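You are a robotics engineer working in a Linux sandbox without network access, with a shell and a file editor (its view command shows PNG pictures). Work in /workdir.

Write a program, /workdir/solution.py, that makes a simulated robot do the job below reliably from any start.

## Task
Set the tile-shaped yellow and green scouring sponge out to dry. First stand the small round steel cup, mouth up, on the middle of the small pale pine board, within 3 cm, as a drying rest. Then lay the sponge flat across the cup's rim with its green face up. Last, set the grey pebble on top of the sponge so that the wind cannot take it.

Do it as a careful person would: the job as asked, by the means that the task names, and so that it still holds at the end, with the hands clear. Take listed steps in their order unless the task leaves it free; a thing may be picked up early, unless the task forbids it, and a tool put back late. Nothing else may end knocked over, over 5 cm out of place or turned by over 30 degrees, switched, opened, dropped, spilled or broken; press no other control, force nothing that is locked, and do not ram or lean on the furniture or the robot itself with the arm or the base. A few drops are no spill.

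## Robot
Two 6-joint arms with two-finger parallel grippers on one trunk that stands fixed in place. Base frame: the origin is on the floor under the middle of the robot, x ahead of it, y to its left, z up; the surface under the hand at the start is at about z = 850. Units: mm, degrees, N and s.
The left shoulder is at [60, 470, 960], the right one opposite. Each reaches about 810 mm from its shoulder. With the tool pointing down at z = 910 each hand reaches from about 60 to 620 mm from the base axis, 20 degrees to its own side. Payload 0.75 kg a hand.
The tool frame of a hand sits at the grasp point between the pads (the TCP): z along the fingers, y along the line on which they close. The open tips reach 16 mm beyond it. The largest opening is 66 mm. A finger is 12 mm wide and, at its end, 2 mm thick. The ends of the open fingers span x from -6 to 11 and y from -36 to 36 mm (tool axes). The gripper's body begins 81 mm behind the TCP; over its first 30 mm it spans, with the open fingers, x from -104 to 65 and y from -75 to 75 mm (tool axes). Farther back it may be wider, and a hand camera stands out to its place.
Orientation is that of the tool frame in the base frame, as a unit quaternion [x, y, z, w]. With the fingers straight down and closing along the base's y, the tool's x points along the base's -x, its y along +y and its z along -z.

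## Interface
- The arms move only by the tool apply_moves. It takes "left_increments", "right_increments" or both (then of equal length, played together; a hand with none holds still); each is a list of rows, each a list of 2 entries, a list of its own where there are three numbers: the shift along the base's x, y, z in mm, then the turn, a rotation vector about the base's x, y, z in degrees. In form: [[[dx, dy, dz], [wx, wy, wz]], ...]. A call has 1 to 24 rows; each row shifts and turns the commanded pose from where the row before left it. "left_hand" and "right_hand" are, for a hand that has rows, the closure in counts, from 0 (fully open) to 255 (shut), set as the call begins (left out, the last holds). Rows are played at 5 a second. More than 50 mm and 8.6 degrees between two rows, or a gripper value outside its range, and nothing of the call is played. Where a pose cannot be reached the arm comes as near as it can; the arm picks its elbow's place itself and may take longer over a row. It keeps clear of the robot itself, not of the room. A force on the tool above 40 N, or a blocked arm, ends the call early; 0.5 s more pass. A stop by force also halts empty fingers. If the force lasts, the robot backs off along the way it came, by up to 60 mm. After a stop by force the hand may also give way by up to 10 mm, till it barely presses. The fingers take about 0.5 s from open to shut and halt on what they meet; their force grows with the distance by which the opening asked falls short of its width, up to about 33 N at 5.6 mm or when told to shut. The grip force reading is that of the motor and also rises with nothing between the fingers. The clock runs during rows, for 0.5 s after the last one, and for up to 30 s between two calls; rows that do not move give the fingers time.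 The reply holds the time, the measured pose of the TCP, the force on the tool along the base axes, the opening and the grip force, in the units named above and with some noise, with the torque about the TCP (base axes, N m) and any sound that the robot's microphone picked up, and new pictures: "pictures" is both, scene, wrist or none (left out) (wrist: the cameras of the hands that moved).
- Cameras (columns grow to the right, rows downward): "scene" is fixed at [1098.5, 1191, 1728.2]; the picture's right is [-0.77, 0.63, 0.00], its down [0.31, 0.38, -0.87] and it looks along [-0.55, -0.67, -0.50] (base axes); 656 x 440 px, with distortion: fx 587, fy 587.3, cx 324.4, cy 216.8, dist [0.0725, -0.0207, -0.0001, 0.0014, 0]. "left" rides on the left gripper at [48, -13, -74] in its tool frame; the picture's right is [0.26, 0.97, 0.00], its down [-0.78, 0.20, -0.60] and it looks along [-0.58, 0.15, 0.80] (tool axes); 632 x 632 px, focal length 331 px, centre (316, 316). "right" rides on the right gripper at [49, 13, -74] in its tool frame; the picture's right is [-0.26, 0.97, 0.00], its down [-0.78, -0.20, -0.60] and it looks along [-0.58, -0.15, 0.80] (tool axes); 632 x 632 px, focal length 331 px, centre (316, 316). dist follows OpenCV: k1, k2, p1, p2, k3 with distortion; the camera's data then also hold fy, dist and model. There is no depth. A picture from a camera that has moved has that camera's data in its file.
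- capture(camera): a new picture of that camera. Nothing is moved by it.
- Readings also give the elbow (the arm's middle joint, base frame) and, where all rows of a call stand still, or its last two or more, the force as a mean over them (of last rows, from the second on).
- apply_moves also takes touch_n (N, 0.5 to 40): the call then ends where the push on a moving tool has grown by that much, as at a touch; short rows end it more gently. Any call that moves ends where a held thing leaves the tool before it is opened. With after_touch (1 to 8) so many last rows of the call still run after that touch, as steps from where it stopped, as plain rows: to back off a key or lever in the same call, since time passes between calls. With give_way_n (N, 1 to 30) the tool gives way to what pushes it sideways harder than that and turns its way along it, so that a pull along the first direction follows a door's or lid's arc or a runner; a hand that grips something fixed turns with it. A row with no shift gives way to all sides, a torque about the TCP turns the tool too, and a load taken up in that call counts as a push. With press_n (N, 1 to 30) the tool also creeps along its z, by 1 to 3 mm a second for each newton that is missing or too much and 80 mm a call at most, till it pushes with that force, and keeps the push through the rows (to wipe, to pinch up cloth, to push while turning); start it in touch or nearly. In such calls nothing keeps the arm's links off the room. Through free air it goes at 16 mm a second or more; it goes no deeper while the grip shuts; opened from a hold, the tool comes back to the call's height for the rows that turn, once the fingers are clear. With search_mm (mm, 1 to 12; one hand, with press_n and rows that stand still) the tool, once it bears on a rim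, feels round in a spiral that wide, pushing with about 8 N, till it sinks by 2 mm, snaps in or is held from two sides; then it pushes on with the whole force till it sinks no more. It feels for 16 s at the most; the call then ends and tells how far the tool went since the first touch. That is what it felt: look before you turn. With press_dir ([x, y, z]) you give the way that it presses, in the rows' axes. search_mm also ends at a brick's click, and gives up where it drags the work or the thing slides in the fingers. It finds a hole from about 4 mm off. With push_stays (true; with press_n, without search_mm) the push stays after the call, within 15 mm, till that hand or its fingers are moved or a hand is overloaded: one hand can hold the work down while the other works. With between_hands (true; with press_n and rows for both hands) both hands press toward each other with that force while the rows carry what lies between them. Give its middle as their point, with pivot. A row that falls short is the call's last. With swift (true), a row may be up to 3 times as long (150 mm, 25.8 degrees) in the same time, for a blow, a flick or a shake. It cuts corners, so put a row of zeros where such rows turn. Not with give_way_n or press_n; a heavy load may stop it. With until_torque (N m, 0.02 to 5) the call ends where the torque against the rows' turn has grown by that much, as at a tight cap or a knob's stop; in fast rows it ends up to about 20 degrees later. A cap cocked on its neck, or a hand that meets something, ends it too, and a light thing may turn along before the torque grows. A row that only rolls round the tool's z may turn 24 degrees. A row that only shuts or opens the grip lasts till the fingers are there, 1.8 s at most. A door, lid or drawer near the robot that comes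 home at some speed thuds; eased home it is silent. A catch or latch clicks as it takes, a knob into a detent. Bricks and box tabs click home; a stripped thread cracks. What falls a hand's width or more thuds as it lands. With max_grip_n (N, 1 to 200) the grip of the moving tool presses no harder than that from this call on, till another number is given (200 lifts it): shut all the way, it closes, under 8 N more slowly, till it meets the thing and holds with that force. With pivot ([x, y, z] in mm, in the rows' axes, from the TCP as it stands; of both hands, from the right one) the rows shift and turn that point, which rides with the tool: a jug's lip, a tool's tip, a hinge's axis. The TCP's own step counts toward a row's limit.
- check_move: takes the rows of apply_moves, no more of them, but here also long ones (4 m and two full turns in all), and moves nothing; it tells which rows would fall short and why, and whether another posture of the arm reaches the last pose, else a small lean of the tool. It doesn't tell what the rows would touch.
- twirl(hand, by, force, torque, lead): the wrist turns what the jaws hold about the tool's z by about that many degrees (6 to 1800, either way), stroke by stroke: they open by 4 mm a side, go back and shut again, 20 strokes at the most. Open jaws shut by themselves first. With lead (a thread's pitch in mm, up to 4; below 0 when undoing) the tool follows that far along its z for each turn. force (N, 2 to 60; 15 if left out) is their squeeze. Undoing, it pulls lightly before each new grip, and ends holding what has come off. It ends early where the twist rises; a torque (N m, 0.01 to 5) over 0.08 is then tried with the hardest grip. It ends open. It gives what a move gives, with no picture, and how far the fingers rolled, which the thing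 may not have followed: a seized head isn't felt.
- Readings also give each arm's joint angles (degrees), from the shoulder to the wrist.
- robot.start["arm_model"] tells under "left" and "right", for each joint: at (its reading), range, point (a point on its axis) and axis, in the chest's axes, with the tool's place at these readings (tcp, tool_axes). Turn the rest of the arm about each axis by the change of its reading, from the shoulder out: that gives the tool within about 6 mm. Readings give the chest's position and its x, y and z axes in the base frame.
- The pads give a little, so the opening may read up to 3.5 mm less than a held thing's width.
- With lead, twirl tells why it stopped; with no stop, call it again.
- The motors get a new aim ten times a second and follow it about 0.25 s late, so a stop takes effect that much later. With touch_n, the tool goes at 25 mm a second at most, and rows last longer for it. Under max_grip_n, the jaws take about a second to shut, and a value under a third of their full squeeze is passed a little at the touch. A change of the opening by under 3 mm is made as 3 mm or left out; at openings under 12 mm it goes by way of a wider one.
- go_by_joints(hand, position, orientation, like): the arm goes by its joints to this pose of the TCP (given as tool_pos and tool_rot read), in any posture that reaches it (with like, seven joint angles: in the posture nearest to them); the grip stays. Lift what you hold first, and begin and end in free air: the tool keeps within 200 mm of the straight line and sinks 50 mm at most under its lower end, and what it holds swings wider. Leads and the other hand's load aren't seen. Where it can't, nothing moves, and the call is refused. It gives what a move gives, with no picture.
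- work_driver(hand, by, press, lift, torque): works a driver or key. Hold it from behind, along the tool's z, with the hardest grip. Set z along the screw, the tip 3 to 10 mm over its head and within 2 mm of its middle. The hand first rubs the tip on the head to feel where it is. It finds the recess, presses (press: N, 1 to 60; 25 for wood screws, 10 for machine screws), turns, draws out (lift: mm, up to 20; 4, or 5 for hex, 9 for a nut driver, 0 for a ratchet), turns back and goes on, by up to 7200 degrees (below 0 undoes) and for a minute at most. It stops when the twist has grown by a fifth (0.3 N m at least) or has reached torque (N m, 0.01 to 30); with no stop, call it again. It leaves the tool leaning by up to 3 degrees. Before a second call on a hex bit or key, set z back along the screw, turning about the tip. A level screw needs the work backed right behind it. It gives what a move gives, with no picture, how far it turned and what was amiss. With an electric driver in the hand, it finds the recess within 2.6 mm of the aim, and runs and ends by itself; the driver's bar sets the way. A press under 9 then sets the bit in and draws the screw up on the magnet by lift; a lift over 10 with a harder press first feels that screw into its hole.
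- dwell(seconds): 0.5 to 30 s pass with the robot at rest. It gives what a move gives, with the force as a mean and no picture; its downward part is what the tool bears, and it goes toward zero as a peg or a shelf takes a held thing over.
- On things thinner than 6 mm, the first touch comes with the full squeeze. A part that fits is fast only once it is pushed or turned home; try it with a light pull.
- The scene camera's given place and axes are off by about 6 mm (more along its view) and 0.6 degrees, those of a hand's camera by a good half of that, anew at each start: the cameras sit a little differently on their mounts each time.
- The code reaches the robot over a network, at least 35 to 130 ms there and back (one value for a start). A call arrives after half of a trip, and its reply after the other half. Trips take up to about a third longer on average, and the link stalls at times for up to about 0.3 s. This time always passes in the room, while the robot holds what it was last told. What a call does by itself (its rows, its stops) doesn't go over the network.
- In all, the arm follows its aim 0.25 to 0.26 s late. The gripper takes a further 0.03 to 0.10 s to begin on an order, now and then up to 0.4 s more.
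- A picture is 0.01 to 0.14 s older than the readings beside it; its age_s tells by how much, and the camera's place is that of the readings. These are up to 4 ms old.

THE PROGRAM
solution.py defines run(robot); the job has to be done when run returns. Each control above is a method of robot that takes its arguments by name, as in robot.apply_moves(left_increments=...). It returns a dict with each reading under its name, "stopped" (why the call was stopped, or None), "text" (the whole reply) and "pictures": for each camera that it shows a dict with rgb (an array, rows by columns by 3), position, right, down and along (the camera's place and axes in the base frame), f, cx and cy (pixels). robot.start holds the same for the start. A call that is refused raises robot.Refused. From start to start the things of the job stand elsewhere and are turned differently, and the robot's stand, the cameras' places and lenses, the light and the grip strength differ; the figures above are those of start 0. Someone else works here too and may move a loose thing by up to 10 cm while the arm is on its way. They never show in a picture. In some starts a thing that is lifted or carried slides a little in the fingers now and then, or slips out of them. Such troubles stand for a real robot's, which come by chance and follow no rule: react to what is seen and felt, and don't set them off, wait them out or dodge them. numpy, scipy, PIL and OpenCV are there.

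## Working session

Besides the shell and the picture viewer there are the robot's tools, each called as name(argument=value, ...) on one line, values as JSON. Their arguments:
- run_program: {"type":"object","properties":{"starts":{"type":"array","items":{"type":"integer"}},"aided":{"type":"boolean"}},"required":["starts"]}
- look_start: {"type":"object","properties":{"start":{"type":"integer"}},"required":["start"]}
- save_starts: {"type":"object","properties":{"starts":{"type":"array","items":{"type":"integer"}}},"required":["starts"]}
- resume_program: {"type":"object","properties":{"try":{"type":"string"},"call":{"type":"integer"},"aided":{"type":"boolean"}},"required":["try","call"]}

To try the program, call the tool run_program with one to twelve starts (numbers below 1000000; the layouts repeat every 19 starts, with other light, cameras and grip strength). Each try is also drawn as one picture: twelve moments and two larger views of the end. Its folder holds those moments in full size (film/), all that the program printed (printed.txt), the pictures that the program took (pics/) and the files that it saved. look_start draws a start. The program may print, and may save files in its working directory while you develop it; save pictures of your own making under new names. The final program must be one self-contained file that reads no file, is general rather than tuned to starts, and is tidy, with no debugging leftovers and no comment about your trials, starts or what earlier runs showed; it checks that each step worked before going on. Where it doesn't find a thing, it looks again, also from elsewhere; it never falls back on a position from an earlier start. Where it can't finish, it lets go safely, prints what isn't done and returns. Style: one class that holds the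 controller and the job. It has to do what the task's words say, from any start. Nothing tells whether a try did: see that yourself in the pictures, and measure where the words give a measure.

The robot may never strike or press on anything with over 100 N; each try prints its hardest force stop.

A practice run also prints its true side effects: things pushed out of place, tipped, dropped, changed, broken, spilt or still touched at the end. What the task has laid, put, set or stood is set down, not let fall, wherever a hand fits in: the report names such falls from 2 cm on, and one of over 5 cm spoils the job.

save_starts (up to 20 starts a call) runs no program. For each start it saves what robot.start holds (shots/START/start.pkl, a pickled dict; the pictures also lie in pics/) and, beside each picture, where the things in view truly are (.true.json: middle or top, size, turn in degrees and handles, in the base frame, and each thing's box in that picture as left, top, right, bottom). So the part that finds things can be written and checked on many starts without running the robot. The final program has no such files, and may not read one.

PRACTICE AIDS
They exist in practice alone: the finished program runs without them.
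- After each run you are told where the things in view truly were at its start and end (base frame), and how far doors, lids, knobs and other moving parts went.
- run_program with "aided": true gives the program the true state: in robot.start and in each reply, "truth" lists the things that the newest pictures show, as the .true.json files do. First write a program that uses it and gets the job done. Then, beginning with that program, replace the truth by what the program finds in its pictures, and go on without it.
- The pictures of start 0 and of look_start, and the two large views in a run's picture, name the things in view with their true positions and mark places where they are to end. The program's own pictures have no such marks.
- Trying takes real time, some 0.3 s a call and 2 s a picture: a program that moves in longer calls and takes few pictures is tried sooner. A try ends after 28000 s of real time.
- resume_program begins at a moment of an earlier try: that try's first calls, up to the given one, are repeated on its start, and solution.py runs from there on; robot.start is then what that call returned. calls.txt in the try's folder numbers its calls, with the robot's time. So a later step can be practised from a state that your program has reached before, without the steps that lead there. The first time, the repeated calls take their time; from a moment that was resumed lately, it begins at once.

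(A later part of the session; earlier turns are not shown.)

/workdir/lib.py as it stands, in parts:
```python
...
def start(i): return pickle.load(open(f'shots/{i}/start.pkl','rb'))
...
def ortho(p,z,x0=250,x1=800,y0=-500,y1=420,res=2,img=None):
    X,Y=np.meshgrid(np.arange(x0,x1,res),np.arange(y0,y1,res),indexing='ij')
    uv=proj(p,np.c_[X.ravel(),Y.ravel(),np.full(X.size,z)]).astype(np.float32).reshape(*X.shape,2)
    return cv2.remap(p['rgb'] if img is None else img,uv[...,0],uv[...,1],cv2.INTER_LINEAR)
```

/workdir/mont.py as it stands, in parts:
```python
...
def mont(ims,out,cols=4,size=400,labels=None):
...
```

```bash
cd /workdir; ls; cat lib.py; cat devbase.py; cat kin.py; cat mont.py
```

```text
a1.py
a2.py
a3.py
a4.py
a4.txt
a5.py
a6.py
a7.py
aided1.py
crops.py
devbase.py
ex2.py
kin.py
lib.py
mont.py
pics
runs
shots
solution.py
start0
summ.py
tp.pkl
truepose.py
import pickle,json,numpy as np,cv2
from scipy.spatial.transform import Rotation as Rot
def proj(p,P):
    P=np.atleast_2d(P)-p['position']
    R=np.array([p['right'],p['down'],p['along']])
    c=P@R.T
    x,y=c[:,0]/c[:,2],c[:,1]/c[:,2]
    if 'dist' in p:
        k1,k2,p1,p2,k3=p['dist']; r2=x*x+y*y; k=1+k1*r2+k2*r2*r2+k3*r2**3
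        x,y=x*k+2*p1*x*y+p2*(r2+2*x*x),y*k+p1*(r2+2*y*y)+2*p2*x*y
    return np.c_[p['f']*x+p['cx'],p.get('fy',p['f'])*y+p['cy']]
def truth(i):
    return {o['name']:o for o in json.load(open(f'shots/{i}/pics/000_scene.true.json'))['things']}
def start(i): return pickle.load(open(f'shots/{i}/start.pkl','rb'))
def board_corners(o,z=865):
    a=np.radians(o['yaw']); u=np.array([np.cos(a),np.sin(a),0]); v=np.array([-np.sin(a),np.cos(a),0])
    c=np.array([o['centre'][0],o['centre'][1],z])
    return np.array([c+u*95*s+v*130*t for s,t in((1,1),(1,-1),(-1,-1),(-1,1))])
from mont import mont
def ortho(p,z,x0=250,x1=800,y0=-500,y1=420,res=2,img=None):
    X,Y=np.meshgrid(np.arange(x0,x1,res),np.arange(y0,y1,res),indexing='ij')
    uv=proj(p,np.c_[X.ravel(),Y.ravel(),np.full(X.size,z)]).astype(np.float32).reshape(*X.shape,2)
    return cv2.remap(p['rgb'] if img is None else img,uv[...,0],uv[...,1],cv2.INTER_LINEAR)
import numpy as np, pickle, builtins
def print(*a): builtins.print(*a,file=open('log.txt','a'))
from scipy.spatial.transform import Rotation as Rot
def tool_R(heading,tilt):
    h,t=np.radians([heading,tilt])
    f=np.array([np.cos(h),np.sin(h),0]); y=np.array([-np.sin(h),np.cos(h),0])
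    z=f*np.sin(t)+np.array([0,0,-np.cos(t)])
    return np.c_[np.cross(y,z),y,z]
class Dev:
    def __init__(s,robot):
        s.r=robot; s.last=robot.start; s.log=[('start',robot.start)]
        s.cmd={h:s.pose(h) for h in('left','right')}
        s.T={o['name']:o for o in robot.start.get('truth',[])}
    def pose(s,h): return np.array(s.last[h+'_tool_pos']),Rot.from_quat(s.last[h+'_tool_rot']).as_matrix()
    def rec(s,tag,r):
        s.last=r; s.log.append((tag,dict(r,cmd=dict(s.cmd))))
        for o in r.get('truth',[]) or []: s.T[o['name']]=o
    def go(s,h,p,R=None,tag='',step=35,still=1,**kw):
        p0,R0=s.cmd[h]; p=np.array(p,float)
        if R is None: R=R0
        w=Rot.from_matrix(R@R0.T).as_rotvec(degrees=True)
        n=int(max(1,np.ceil(np.linalg.norm(p-p0)/step),np.ceil(np.linalg.norm(w)/7)))
        rows=[[list((p-p0)/n),list(w/n)]]*n+[[[0,0,0],[0,0,0]]]*still
        s.cmd[h]=(p,R)
        while rows:
            k=dict(kw)
            if len(rows)>24: k.pop('pictures',None)
            r=s.r.apply_moves(**{h+'_increments':rows[:24]},**k); rows=rows[24:]
            s.rec(tag,r)
            if r['stopped']: break
        pm,Rm=s.pose(h)
        print(tag,h,'t',r['time'],'cmd',p.round(1),'err',(pm-p).round(1),Rot.from_matrix(Rm@R.T).as_rotvec(degrees=True).round(1),'F',r[h+'_wrist_force'],'w',r[h+'_grip_width'],r[h+'_grasp_force'],r['stopped'] or '')
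        return r
    def save(s):
        for t,r in s.log:
            pass
        pickle.dump(s.log,open('log.pkl','wb'))
import numpy as np
from scipy.spatial.transform import Rotation as Rot
class Arm:
    def __init__(s,start,h):
        m=start['arm_model'][h]; k=[0,1,3,4,5,6]
        s.k=k; s.o=np.array(start['chest position'])
        s.at=np.array(m['at'])[k]; s.ax=np.array(m['axis'])[k]; s.ax/=np.linalg.norm(s.ax,axis=1)[:,None]
        s.pt=np.array(m['point'])[k]+s.o; s.rng=np.array(m['range'])[k]
        s.p0=np.array(m['tcp'])+s.o; s.R0=Rot.from_matrix(np.array(m['tool_axes']).T).as_matrix()
    def fk(s,q,jac=False):
        R=np.eye(3);t=np.zeros(3);A=[];P=[]
        for a,p,d in zip(s.ax,s.pt,np.radians(q-s.at)):
            A.append(R@a);P.append(R@p+t)
            r=Rot.from_rotvec(a*d).as_matrix(); t=t+R@(p-r@p); R=R@r
        p=R@s.p0+t
        if jac:
            A=np.array(A);P=np.array(P)
            return p,R@s.R0,np.vstack([np.cross(A,p-P).T*np.pi/180,A.T])
        return p,R@s.R0
    def ik(s,p,R,q):
        q=np.array(q,float)
        for i in range(30):
            pp,RR,J=s.fk(q,True)
            e=np.r_[p-pp,Rot.from_matrix(R@RR.T).as_rotvec(degrees=True)]
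            if np.abs(e).max()<1e-3: break
            q=q+np.clip(np.linalg.solve(J.T@J+1e-4*np.eye(6),J.T@e),-15,15)
        return q
import sys,cv2,numpy as np,os
def mont(ims,out,cols=4,size=400,labels=None):
    L=[]
    for k,im in enumerate(ims):
        h,w=im.shape[:2]; s=size/max(h,w)
        x=np.zeros((size,size,3),np.uint8); r=cv2.resize(im,None,fx=s,fy=s,interpolation=cv2.INTER_AREA if s<1 else cv2.INTER_CUBIC)[:size,:size]; x[:r.shape[0],:r.shape[1]]=r
        if labels: cv2.putText(x,labels[k],(3,16),0,0.5,(0,0,0),3); cv2.putText(x,labels[k],(3,16),0,0.5,(255,255,0),1)
        L.append(x)
    while len(L)%cols: L.append(np.zeros_like(L[0]))
    cv2.imwrite(out,np.vstack([np.hstack(L[j:j+cols]) for j in range(0,len(L),cols)]))
if __name__=='__main__':
    fs=sys.argv[4:]
    mont([cv2.imread(f) for f in fs],sys.argv[1],int(sys.argv[2]),int(sys.argv[3]),[os.path.basename(f)[:-4] for f in fs])
```

```bash
cd /workdir; cat a5.py; cat a7.py; cat ex2.py; cat truepose.py
```

```text
from truepose import *
import glob,sys
def contour(p,near):
    f=np.log(cv2.GaussianBlur(p['rgb'].astype(np.float32),(0,0),.8)+6); R,G,B=f.transpose(2,0,1)
    m=((G-R>.25)&(G-B>.03)).astype(np.uint8); m=cv2.morphologyEx(m,cv2.MORPH_OPEN,np.ones((5,5)))
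    n,lab,st,cen=cv2.connectedComponentsWithStats(m)
    k=1+np.argmax(st[1:,4]/(1+(np.linalg.norm(cen[1:]-near,axis=1)/60)**4))
    c=max(cv2.findContours((lab==k).astype(np.uint8),cv2.RETR_EXTERNAL,cv2.CHAIN_APPROX_NONE)[0],key=len)[:,0].astype(float)
    cs=gaussian_filter1d(c,3,axis=0,mode='wrap'); t=np.roll(cs,-1,0)-np.roll(cs,1,0); n=np.c_[t[:,1],-t[:,0]]; n/=np.linalg.norm(n,axis=1)[:,None]
    c,n=cs[::4],n[::4]; s=np.arange(-5,5.1,.25); S=c[:,None]+n[:,None]*s[:,None]
    v=np.stack([map_coordinates(p['rgb'][...,i].astype(float),[S[...,1],S[...,0]],order=1,mode='nearest') for i in range(3)],-1)
    d=np.linalg.norm(gaussian_filter1d(v,3,axis=1,order=1,mode='nearest'),axis=2)*(np.abs(s)<3)
    w=np.maximum(d-.5*d.max(1)[:,None],0); c=c+n*((w*s).sum(1)/(w.sum(1)+1e-9))[:,None]
    return c[(c.min(1)>3)&(c.max(1)<628)]
def hull_dist(uv,c):
    h=uv[cv2.convexHull(uv.astype(np.float32),returnPoints=False)[:,0]]; e=np.roll(h,-1,0)-h; n=np.c_[e[:,1],-e[:,0]]/np.linalg.norm(e,axis=1)[:,None]
    return ((c[:,None]-h)*n).sum(2).max(1)
def sp_pose(p,tcp,T,th=7.5,free=False):
    k=np.array(T['scouring sponge']['corners']); cen=k.mean(0); e=k[1]-k[0]+k[2]-k[3]
    if np.linalg.norm(e)<140: e=k[2]-k[1]+k[3]-k[0]
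    e[2]=0; e/=np.linalg.norm(e); g=np.cross([0,0,1],e); cen[2]=879.5
    def box(th,L=44,W=29): return np.array([cen+a*L*e+b*W*g-[0,0,z] for a in(-1,1) for b in(-1,1) for z in(0,th)])
    c=contour(p,proj(p,cen)[0]); x=np.zeros(6)
    for fs in(10,2,.5):
        r=least_squares(lambda x:np.r_[hull_dist(proj(perturbed(p,x,tcp),box(th)),c),x[:3]/10,x[3:]/20],x,loss='cauchy',f_scale=fs); x=r.x
    return x,np.sqrt(np.mean(np.minimum(r.fun[:-6]**2,4))),np.sqrt(np.diag(np.linalg.inv(r.jac.T@r.jac)))
if __name__=='__main__':
  E={th:[] for th in(6,7,7.5,8,9)}
  for d in sorted(glob.glob('runs/004_*')):
    L=pickle.load(open(d+'/log.pkl','rb')); T={o['name']:o for o in L[0][1]['truth']}; print(d)
    for j,(t,r) in enumerate(L[1:]):
        h='right'
        if h in r['pictures'] and t[:2]=='sc':
            for th in E: E[th].append(sp_pose(r['pictures'][h],np.array(r[h+'_tool_pos']),T,th)[1])
            x,e,sd=sp_pose(r['pictures'][h],np.array(r[h+'_tool_pos']),T,8); R=Rot.from_quat(r[h+'_tool_rot']).as_matrix()
            print(t[-7:],'rot',x[:3],'tool',R.T@x[:3],'pos',x[3:],'tool',R.T@x[3:],round(e,1),np.array(r[h+'_joint angles'])[[0,4,5,6]].round().astype(int))
  print({k:np.median(v) for k,v in E.items()})
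from truepose import *
import glob
cams=[]
def add(rgb,r,h,tag):
    p=r['pictures'][h]; R=Rot.from_quat(r[h+'_tool_rot']).as_matrix(); t=np.array(r[h+'_tool_pos'])
    cams.append(dict(tag=tag,h=h,img=np.log(cv2.GaussianBlur(rgb.astype(np.float32).mean(2),(0,0),.8)+10),pos=R.T@(p['position']-t),A=np.array([p['right'],p['down'],p['along']])@R,f=p['f'],c=np.array([p['cx'],p['cy']]),w=r[h+'_grip_width']))
for d in sorted(glob.glob('runs/004_*')):
    L=pickle.load(open(d+'/log.pkl','rb'))
    for h in('left','right'):
        add(np.max([r['pictures'][h]['rgb'] for t,r in L if h in r['pictures']],0),L[0][1],h,d[-7:])
for i in range(20):
    s=start(i)
    for h in('left','right'): add(s['pictures'][h]['rgb'],s,h,i)
for h in('left','right'):
    P=np.array([c['pos'] for c in cams if c['h']==h]); print(h,P.mean(0),P.std(0).round(2),{c['f'] for c in cams})
def edges(m):
    xa,xb,w,xc,yc,xd,yd,tk=m; E=[]
    for s in(-1,1):
        a,b,c,d,e=[np.array(v,float)*[1,s,1] for v in([xa,w,16],[xb,w,16],[xc,w+yc,-50],[xa,w+tk,16],[xd,w+yd,-20])]
        E+=[(a,b,6,s),(b,c,16,s),(e,d,12,s)]
    P=np.vstack([a+(b-a)*np.linspace(.12,.9,n)[:,None] for a,b,n,s in E]); T=np.vstack([np.tile((b-a)*s/np.linalg.norm(b-a),(n,1)) for a,b,n,s in E])
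    return P,T
def pr(c,P,x):
    q=(P-c['pos']-x[...,None,:3])@c['A'].T
    if x.shape[-1]>3: q=q+np.cross(np.radians(x[3:]),q)
    return q[...,:2]/q[...,2:]*c['f']+c['c']
m=np.array([6,-4,33,-20,0,15,15.,1]); P,T=edges(m)
# line picks on a composite give the first model
c=cams[[str(k['tag'])[-2:]=='t4' and k['h']=='left' for k in cams].index(True)]
pts={0:[(410,66),(407,122)],1:[(407,122),(125,655)],2:[(0,98),(404,61)],3:[(824,166),(799,214)],4:[(799,214),(898,750)],5:[(1200,385),(832,167)]}
idx=np.cumsum([0,6,16,12,6,16,12])
def r0(v):
    uv=pr(c,edges(v[:8])[0],v[8:]); o=[]
    for k,(a,b) in pts.items():
        a,b=(np.array(a)+[0,380])/2-.25,(np.array(b)+[0,380])/2-.25; n=np.array([b[1]-a[1],a[0]-b[0]]); o.append((uv[idx[k]:idx[k+1]]-a)@n/np.linalg.norm(n))
    return np.r_[np.concatenate(o),v[8:]/2,(v[:8]-m)/3]
r=least_squares(r0,np.r_[m,0,0,0]); m=r.x[:8]; print(r.x,np.abs(r.fun).max())
G=np.stack(np.meshgrid(*[np.arange(-9,9.1,.75)]*3),-1).reshape(-1,3)
for it in range(3):
    P,T=edges(m)
    for c in cams:
        uv=pr(c,P,np.zeros(3)); t=pr(c,P+T,np.zeros(3))-uv; n=np.c_[-t[:,1],t[:,0]]/np.linalg.norm(t,axis=1)[:,None]
        s=lambda u:map_coordinates(c['img'],[u[...,1],u[...,0]],order=1,mode='nearest')
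        if it==0:
            U=pr(c,P,G); sc=np.clip(s(U+3*n)-s(U-3*n),-.3,.4).mean(1); c['x']=np.r_[G[sc.argmax()],0,0,0]; c['sc']=sc.max()
        uv=pr(c,P,c['x']); o=np.arange(-6,6.1,.25); S=uv[:,None]+n[:,None]*o[:,None]; d=gaussian_filter1d(np.exp(s(S)),3,axis=1,order=1,mode='nearest')
        c['uv']=S[np.arange(len(S)),d.argmax(1)]; c['n']=n; c['ok']=d.max(1)>.8
    def res(v):
        P=edges(v[:8])[0]; X=v[8:].reshape(-1,6)
        return np.concatenate([np.r_[((pr(c,P,x)-c['uv'])*c['n']).sum(1)[c['ok']],x[:3]/4,x[3:]/.3] for c,x in zip(cams,X)])
    r=least_squares(res,np.r_[m,np.ravel([c['x'] for c in cams])],loss='huber',f_scale=1.5,max_nfev=15); m=r.x[:8]
    for c,x in zip(cams,r.x[8:].reshape(-1,6)): c['x']=x
    print(m.round(2).tolist(),np.median(np.abs(r.fun)))
for c in cams[:12]: print(c['tag'],c['h'],c['x'],round(c['sc'],2),c['ok'].sum())
X=np.array([c['x'] for c in cams]); print(X[12::2].mean(0),X[13::2].mean(0),X.std(0),np.abs(X).max(0),min(c['sc'] for c in cams))
for c in cams[12:]:
    if c['tag'] in(12,16): print(c['tag'],c['h'],c['x'])
SH={'left':np.array([60,470,960.]),'right':np.array([60,-470,960.])}
def head(h,c): v=np.array(c[:2])-SH[h][:2]; return np.degrees(np.arctan2(v[1],v[0]))
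def fw(a): return np.array([np.cos(np.radians(a)),np.sin(np.radians(a)),0])
def wd(h,p,R): return np.linalg.norm(p-199.7*R[:,2]-SH[h])
def near(a,ref): return ref+(a-ref+90)%180-90
UP=np.array([0,0,1.])
def run(robot):
    d=Dev(robot)
    c0=lambda n:np.array(d.T[n]['centre'])
    def cap(c,tag):
        r=robot.capture(camera=c); d.rec(tag,dict(d.last,pictures=r['pictures'],truth=r['truth']))
    def look(h,n,a,t,up,back,side=0,**kw):
        p=c0(n)+UP*up-fw(a)*back+fw(a+90)*side; R=tool_R(a,t)
        while wd(h,p,R)>590: p=p-fw(head(h,p))*5
        if p[2]>d.cmd[h][0][2]+5: d.go(h,p+UP*25,R,'via')
        d.go(h,p,R,f'{n}|{t}|{up}',pictures='wrist',**kw)
    try:
        d.go('right',[330,-400,1060],tool_R(0,0),'park')
        d.go('left',[330,450,1060],tool_R(0,0),'park',pictures='scene')
        h='left'
        n='pastry ring'; a=head(h,c0(n))
        for t,up,back,side in((0,130,70,0),(0,55,10,-30),(30,110,70,-30),(30,55,20,-30),(45,55,30,-30)): look(h,n,a,t,up,back,side)
        n='cloth weight'; a=near(d.T[n]['yaw'],head(h,c0(n)))
        d.go(h,d.cmd[h][0]+UP*80,None,'via')
        for t,up,back,side in((0,130,70,0),(0,50,5,0),(30,110,70,0),(30,50,20,0),(45,50,30,0)): look(h,n,a,t,up,back,side)
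        n='pine board'; a=head(h,c0(n))
        d.go(h,d.cmd[h][0]+UP*80,None,'via')
        for t,up,back in((0,220,230),(20,160,230),(40,130,230)): look(h,n,a,t,up,back)
        d.go(h,[330,450,1060],tool_R(0,0),'park')
        h='right'; a=head(h,c0(n))
        for t,up,back in((0,220,230),(20,160,230),(40,130,230)): look(h,n,a,t,up,back)
        n='scouring sponge'; k=np.array(d.T[n]['corners']); e=k[1]-k[0]
        if np.linalg.norm(e)<70: e=k[2]-k[1]
        a=near(np.degrees(np.arctan2(e[1],e[0])),head('right',c0(n)))
        for t,up,back in((0,130,70),(0,55,15),(20,55,25),(30,110,70),(30,55,30),(45,55,40)): look(h,n,a,t,up,back)
        a=head(h,c0(n))
        for da,t,up,back in((-40,30,70,40),(0,30,70,40),(40,30,70,40),(40,0,70,20),(-40,0,70,20)): look(h,n,a+da,t,up,back)
    finally: d.save()
from lib import *
from scipy.optimize import least_squares
from scipy.ndimage import map_coordinates, gaussian_filter1d
np.set_printoptions(suppress=True,linewidth=200,precision=1)
def perturbed(p,x,tcp):
    R=Rot.from_rotvec(x[:3],degrees=True).as_matrix()
    q=dict(p); q['position']=tcp+R@(p['position']-tcp)+x[3:6]
    for k in('right','down','along'): q[k]=R@p[k]
    return q
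def box_edges(top,h,cam,n=40):
    P=[];T=[];c=top.mean(0)
    for k in range(4):
        a,b=top[k],top[(k+1)%4]; out=(a+b)/2-c
        dz=np.array([0,0,-h if (cam-(a+b)/2)@out>0 else 0])
        s=np.linspace(.06,.94,n)[:,None]; P.append(a+(b-a)*s+dz); T.append(np.tile(out/np.linalg.norm(out),(n,1)))
    return np.vstack(P),np.vstack(T)
def true_pose(p,tcp,T,dbg=None,x0=None):
    f=np.log(cv2.GaussianBlur(p['rgb'].astype(np.float32),(0,0),1.0)+4); R,G,B=f.transpose(2,0,1); rg=R-G; gb=G-B
    dark=cv2.dilate(((p['rgb'].max(2)<75)&(np.abs(gb)<.25)&(rg>-.15)).astype(np.uint8),np.ones((5,5)))>0
    bc=board_corners(T['pine board']); m=np.zeros(rg.shape,np.uint8)
    def woodmap(q,er):
        m=np.zeros(rg.shape,np.uint8); cv2.fillPoly(m,[proj(q,bc).round().astype(np.int32)],1)
        k=cv2.getStructuringElement(cv2.MORPH_ELLIPSE,(2*er+1,)*2)
        fg=(cv2.erode(m,k)>0)&~dark; bg=(cv2.dilate(m,k)==0)&(cv2.dilate(m,k,iterations=3 if er>15 else 8)>0)&~dark
        I=(np.clip((rg+.2)*100,0,63).astype(int),np.clip((gb+.3)*40,0,63).astype(int))
        from scipy.ndimage import gaussian_filter
        H=[gaussian_filter(np.histogram2d(I[0][z],I[1][z],64,[[0,64]]*2)[0],.8)/max(1,z.sum()) for z in(fg,bg)]
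        return (H[0]/(H[0]+H[1]+1e-5))[I]
    wood=None
    green=np.clip((-rg-.12)/.2,0,1)*(gb>0)
    parts=[(box_edges(bc,15,p['position']),wood)]
    sc=np.array(T['scouring sponge']['corners']); sc[:,2]=879.5
    parts.append((box_edges(sc,7.5,p['position'],15),green))
    x=np.zeros(6) if x0 is None else x0.copy()
    for reach in(45,35,30,20,20,12,8,5,4):
        q=perturbed(p,x,tcp); PP=[];UV=[];NN=[]
        for (P,O),F in parts:
            if F is None:
                if ((bc-q['position'])@q['along']).min()<20: continue
                F=woodmap(q,int(reach*.6)+2)
            ok=(P-q['position'])@q['along']>30; P,O=P[ok],O[ok]
            if not len(P): continue
            uv=proj(q,P); t=proj(q,P+np.cross(O,[0,0,1]))-uv; n=np.c_[t[:,1],-t[:,0]]; n/=np.linalg.norm(n,axis=1)[:,None]
            n*=np.sign(((proj(q,P+O)-uv)*n).sum(1))[:,None]
            s=np.arange(-reach-4,reach+4.1,.5); S=uv[:,None]+n[:,None]*s[:,None]
            v=map_coordinates(F,[S[...,1],S[...,0]],order=1,mode='nearest',output=float); d=-gaussian_filter1d(v,4,axis=1,order=1,mode='nearest')
            bad=map_coordinates(dark.astype(np.uint8),[S[...,1],S[...,0]],order=0,cval=1)>0
            from scipy.ndimage import maximum_filter1d
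            d[maximum_filter1d(bad,9,axis=1)]=0; k=(d*np.exp(-(s/reach)**2/2)).argmax(1); i=np.arange(len(k)); ok=d[i,k]>.03
            PP.append(P[ok]);UV.append(S[i,k][ok]);NN.append(n[ok])
        if not PP: return None
        PP,UV,NN=map(np.vstack,(PP,UV,NN))
        if len(PP)<30: return None
        res=lambda x:np.r_[((proj(perturbed(p,x,tcp),PP)-UV)*NN).sum(1),x[:3]/5,x[3:]/10]
        r=least_squares(res,x,loss='cauchy',f_scale=max(1,reach/8)); x=r.x
    sd=np.sqrt(np.diag(np.linalg.inv(r.jac.T@r.jac)))*1.5
    if dbg is not None:
        im=p['rgb'][...,::-1].copy(); q=perturbed(p,x,tcp)
        for u in UV: cv2.circle(im,tuple(u.round().astype(int)),2,(255,0,0),-1)
        for c in(bc,sc): cv2.polylines(im,[proj(q,c).round().astype(np.int32)],True,(255,0,255),1)
        dbg.append(im)
    return x,sd,len(PP),np.median(np.abs(r.fun[:-6]))
if __name__=='__main__':
    D=[]
    for i in range(20):
        s=start(i)
        for h in('right','left'):
            if h=='left' and s['left_tool_pos'][1]>400: continue
            r=true_pose(s['pictures'][h],np.array(s[h+'_tool_pos']),truth(i),D)
            if r: print(i,h,r[0],r[1],r[2],round(r[3],2),s[h+'_joint angles'][:2])
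    mont(D[:12],'pics/a.png',4,330)
```

View /workdir/start0/pics/000_scene.png

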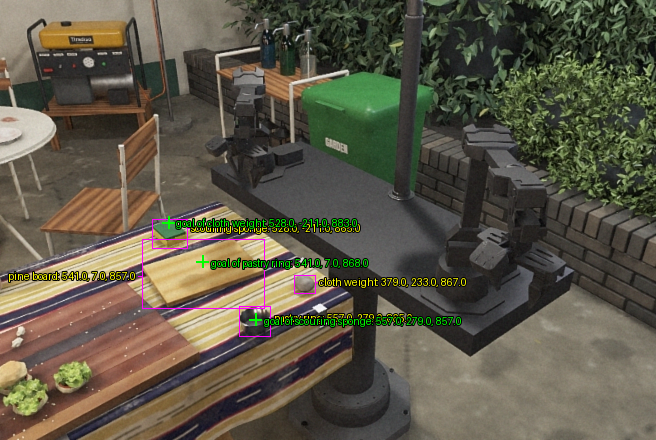

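```bash
cd /workdir; python3 -c "
from lib import *
ims=[start(i)['pictures']['scene']['rgb'][...,::-1] for i in range(20)]
mont(ims,'pics/a.png',4,480,[str(i) for i in range(20)])
L=pickle.load(open('runs/004_start4/log.pkl','rb'))
ims=[];lb=[]
for t,r in L[1:]:
    for c,p in r['pictures'].items():
        if c!='scene': ims.append(p['rgb'][...,::-1]); lb.append(t[:6]+t[t.find('|'):])
mont(ims,'pics/b.png',6,320,lb)
"; cat shots/3/pics/000_scene.true.json
```

```text
{"time_s": 0.0, "things": [{"name": "pastry ring", "centre": [487.0, 180.0, 865.0], "size": [72.0, 62.0, 31.0], "yaw": -21.0, "tilt": 0, "foot_top_z": [850.0, 881.0], "box": [336, 250, 366, 280]}, {"name": "pine board", "centre": [478.0, -82.0, 857.0], "size": [190.0, 260.0, 15.0], "yaw": 25.0, "tilt": 0, "foot_top_z": [850.0, 865.0], "box": [178, 218, 307, 318]}, {"name": "scouring sponge", "centre": [509.0, -337.0, 865.0], "corners": [[460.0, -318.0, 879.0], [472.0, -375.0, 879.0], [558.0, -356.0, 879.0], [546.0, -299.0, 879.0]], "top_z": 880.0, "box": [113, 252, 146, 294]}, {"name": "cloth weight", "centre": [381.0, 165.0, 867.0], "size": [60.0, 50.0, 35.0], "yaw": 31.0, "tilt": 0, "foot_top_z": [850.0, 885.0], "box": [333, 221, 353, 240]}]}
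```

View /workdir/pics/b.png

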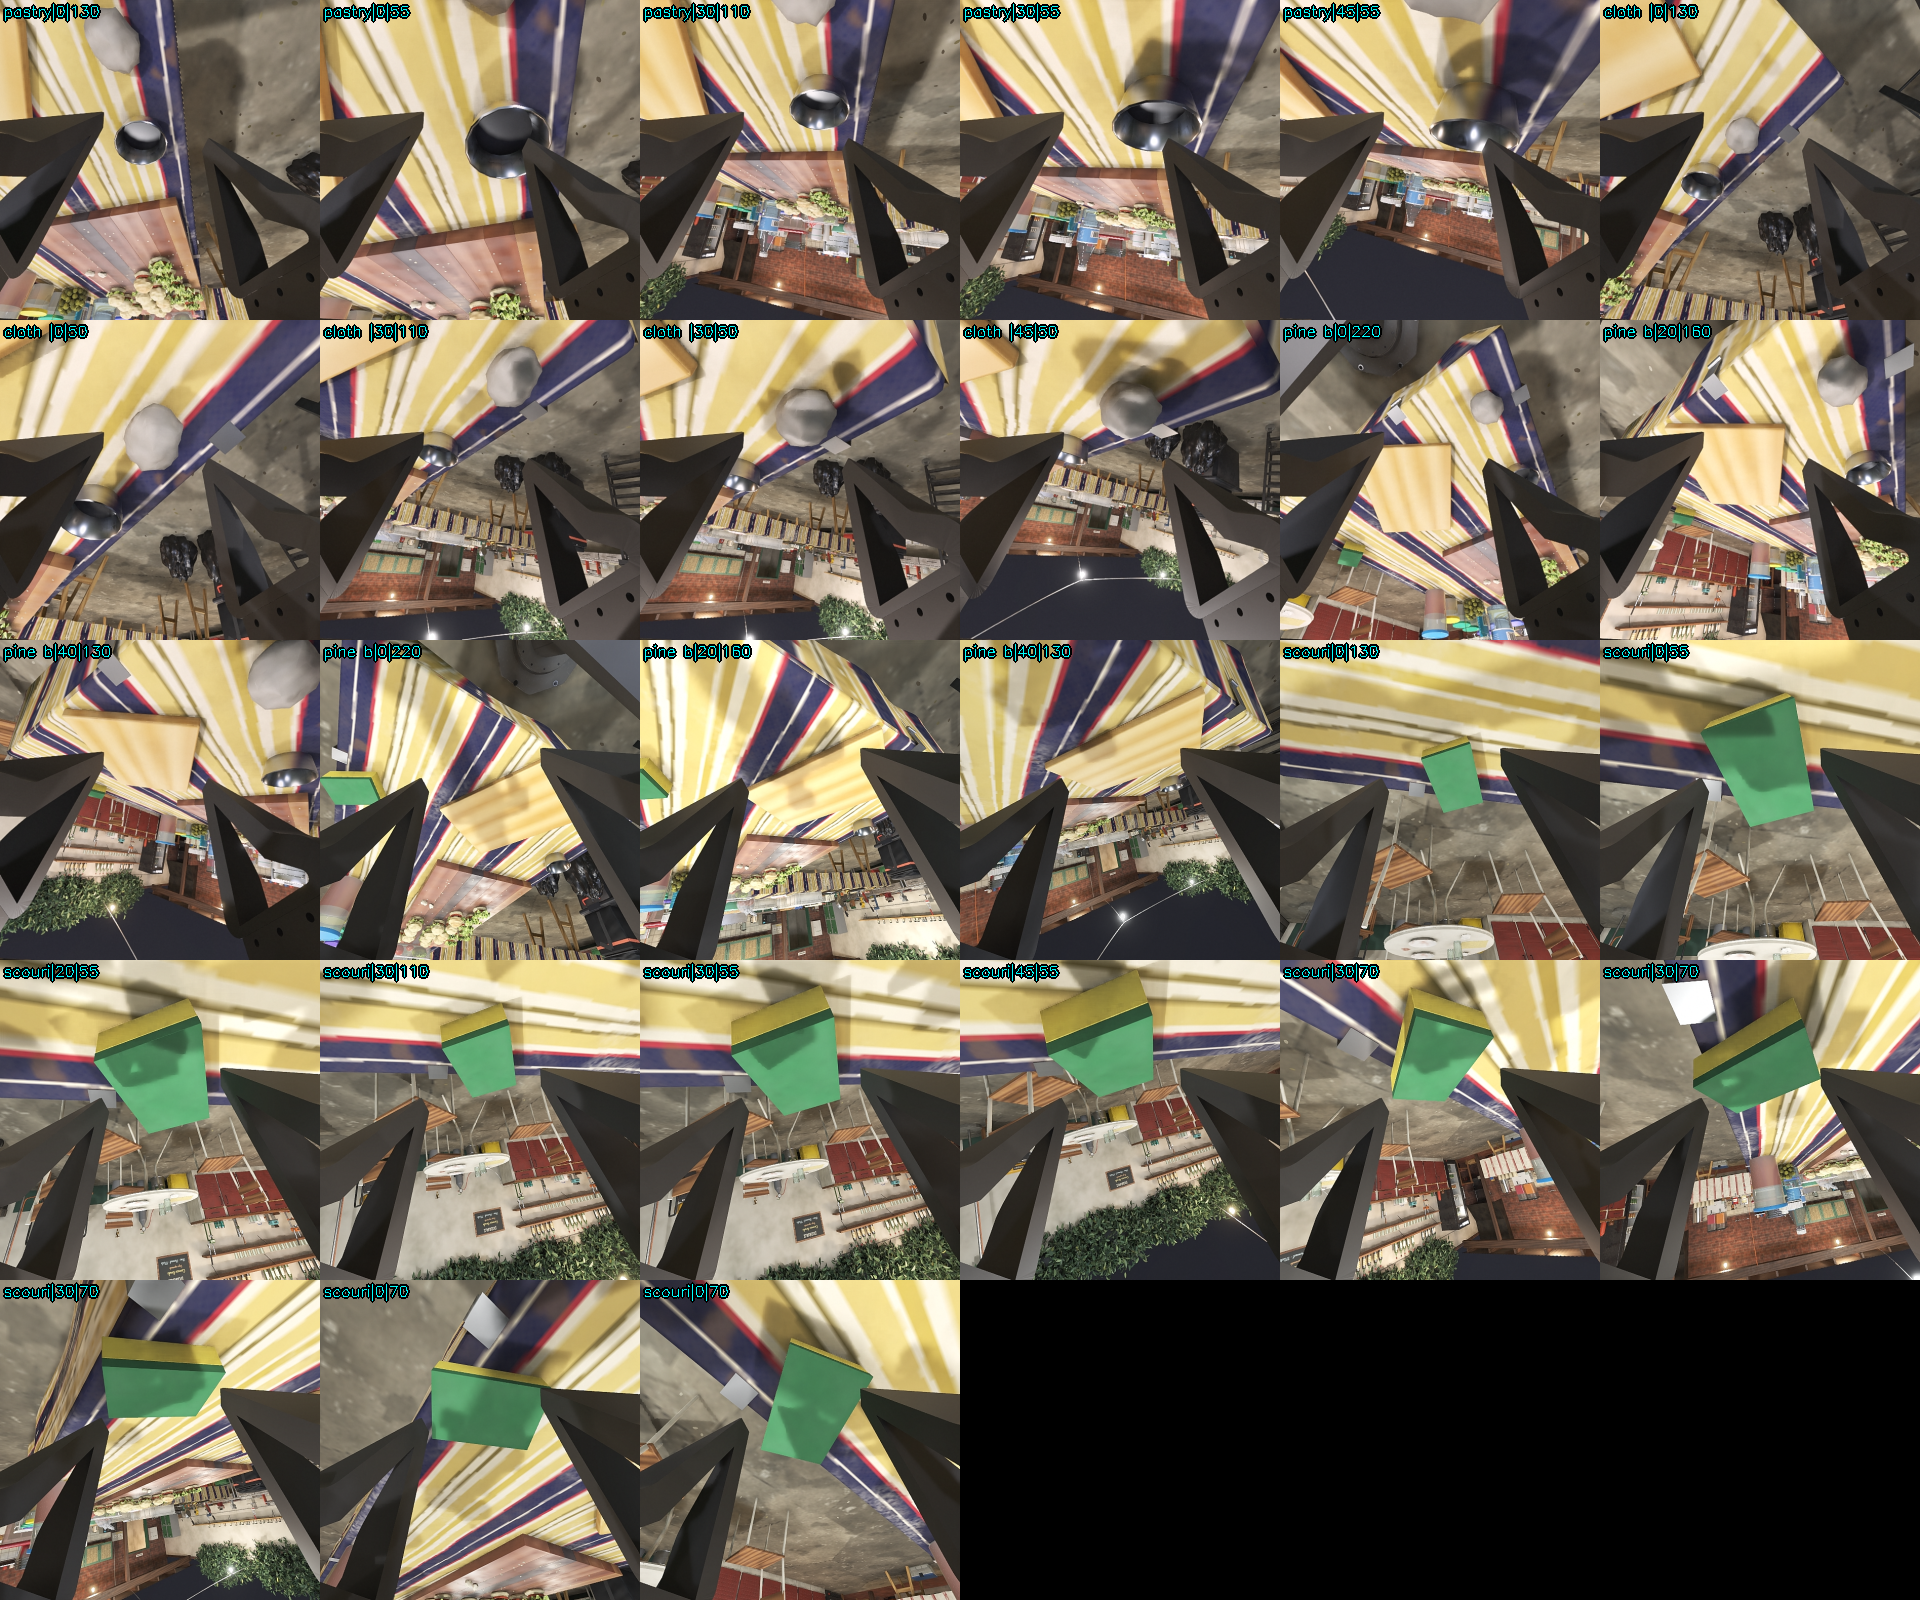

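```bash
cd /workdir; python3 -c "
from lib import *
ims=[ortho(start(i)['pictures']['scene'],865,res=1.5)[...,::-1] for i in range(20)]
L=[]
for k,im in enumerate(ims):
    im=cv2.resize(im,(490,293)); cv2.putText(im,str(k),(3,16),0,.5,(0,255,255),1); L.append(im)
cv2.imwrite('pics/a.png',np.vstack([np.hstack(L[j:j+4]) for j in range(0,20,4)]))
"
```

```text
(no output)
```

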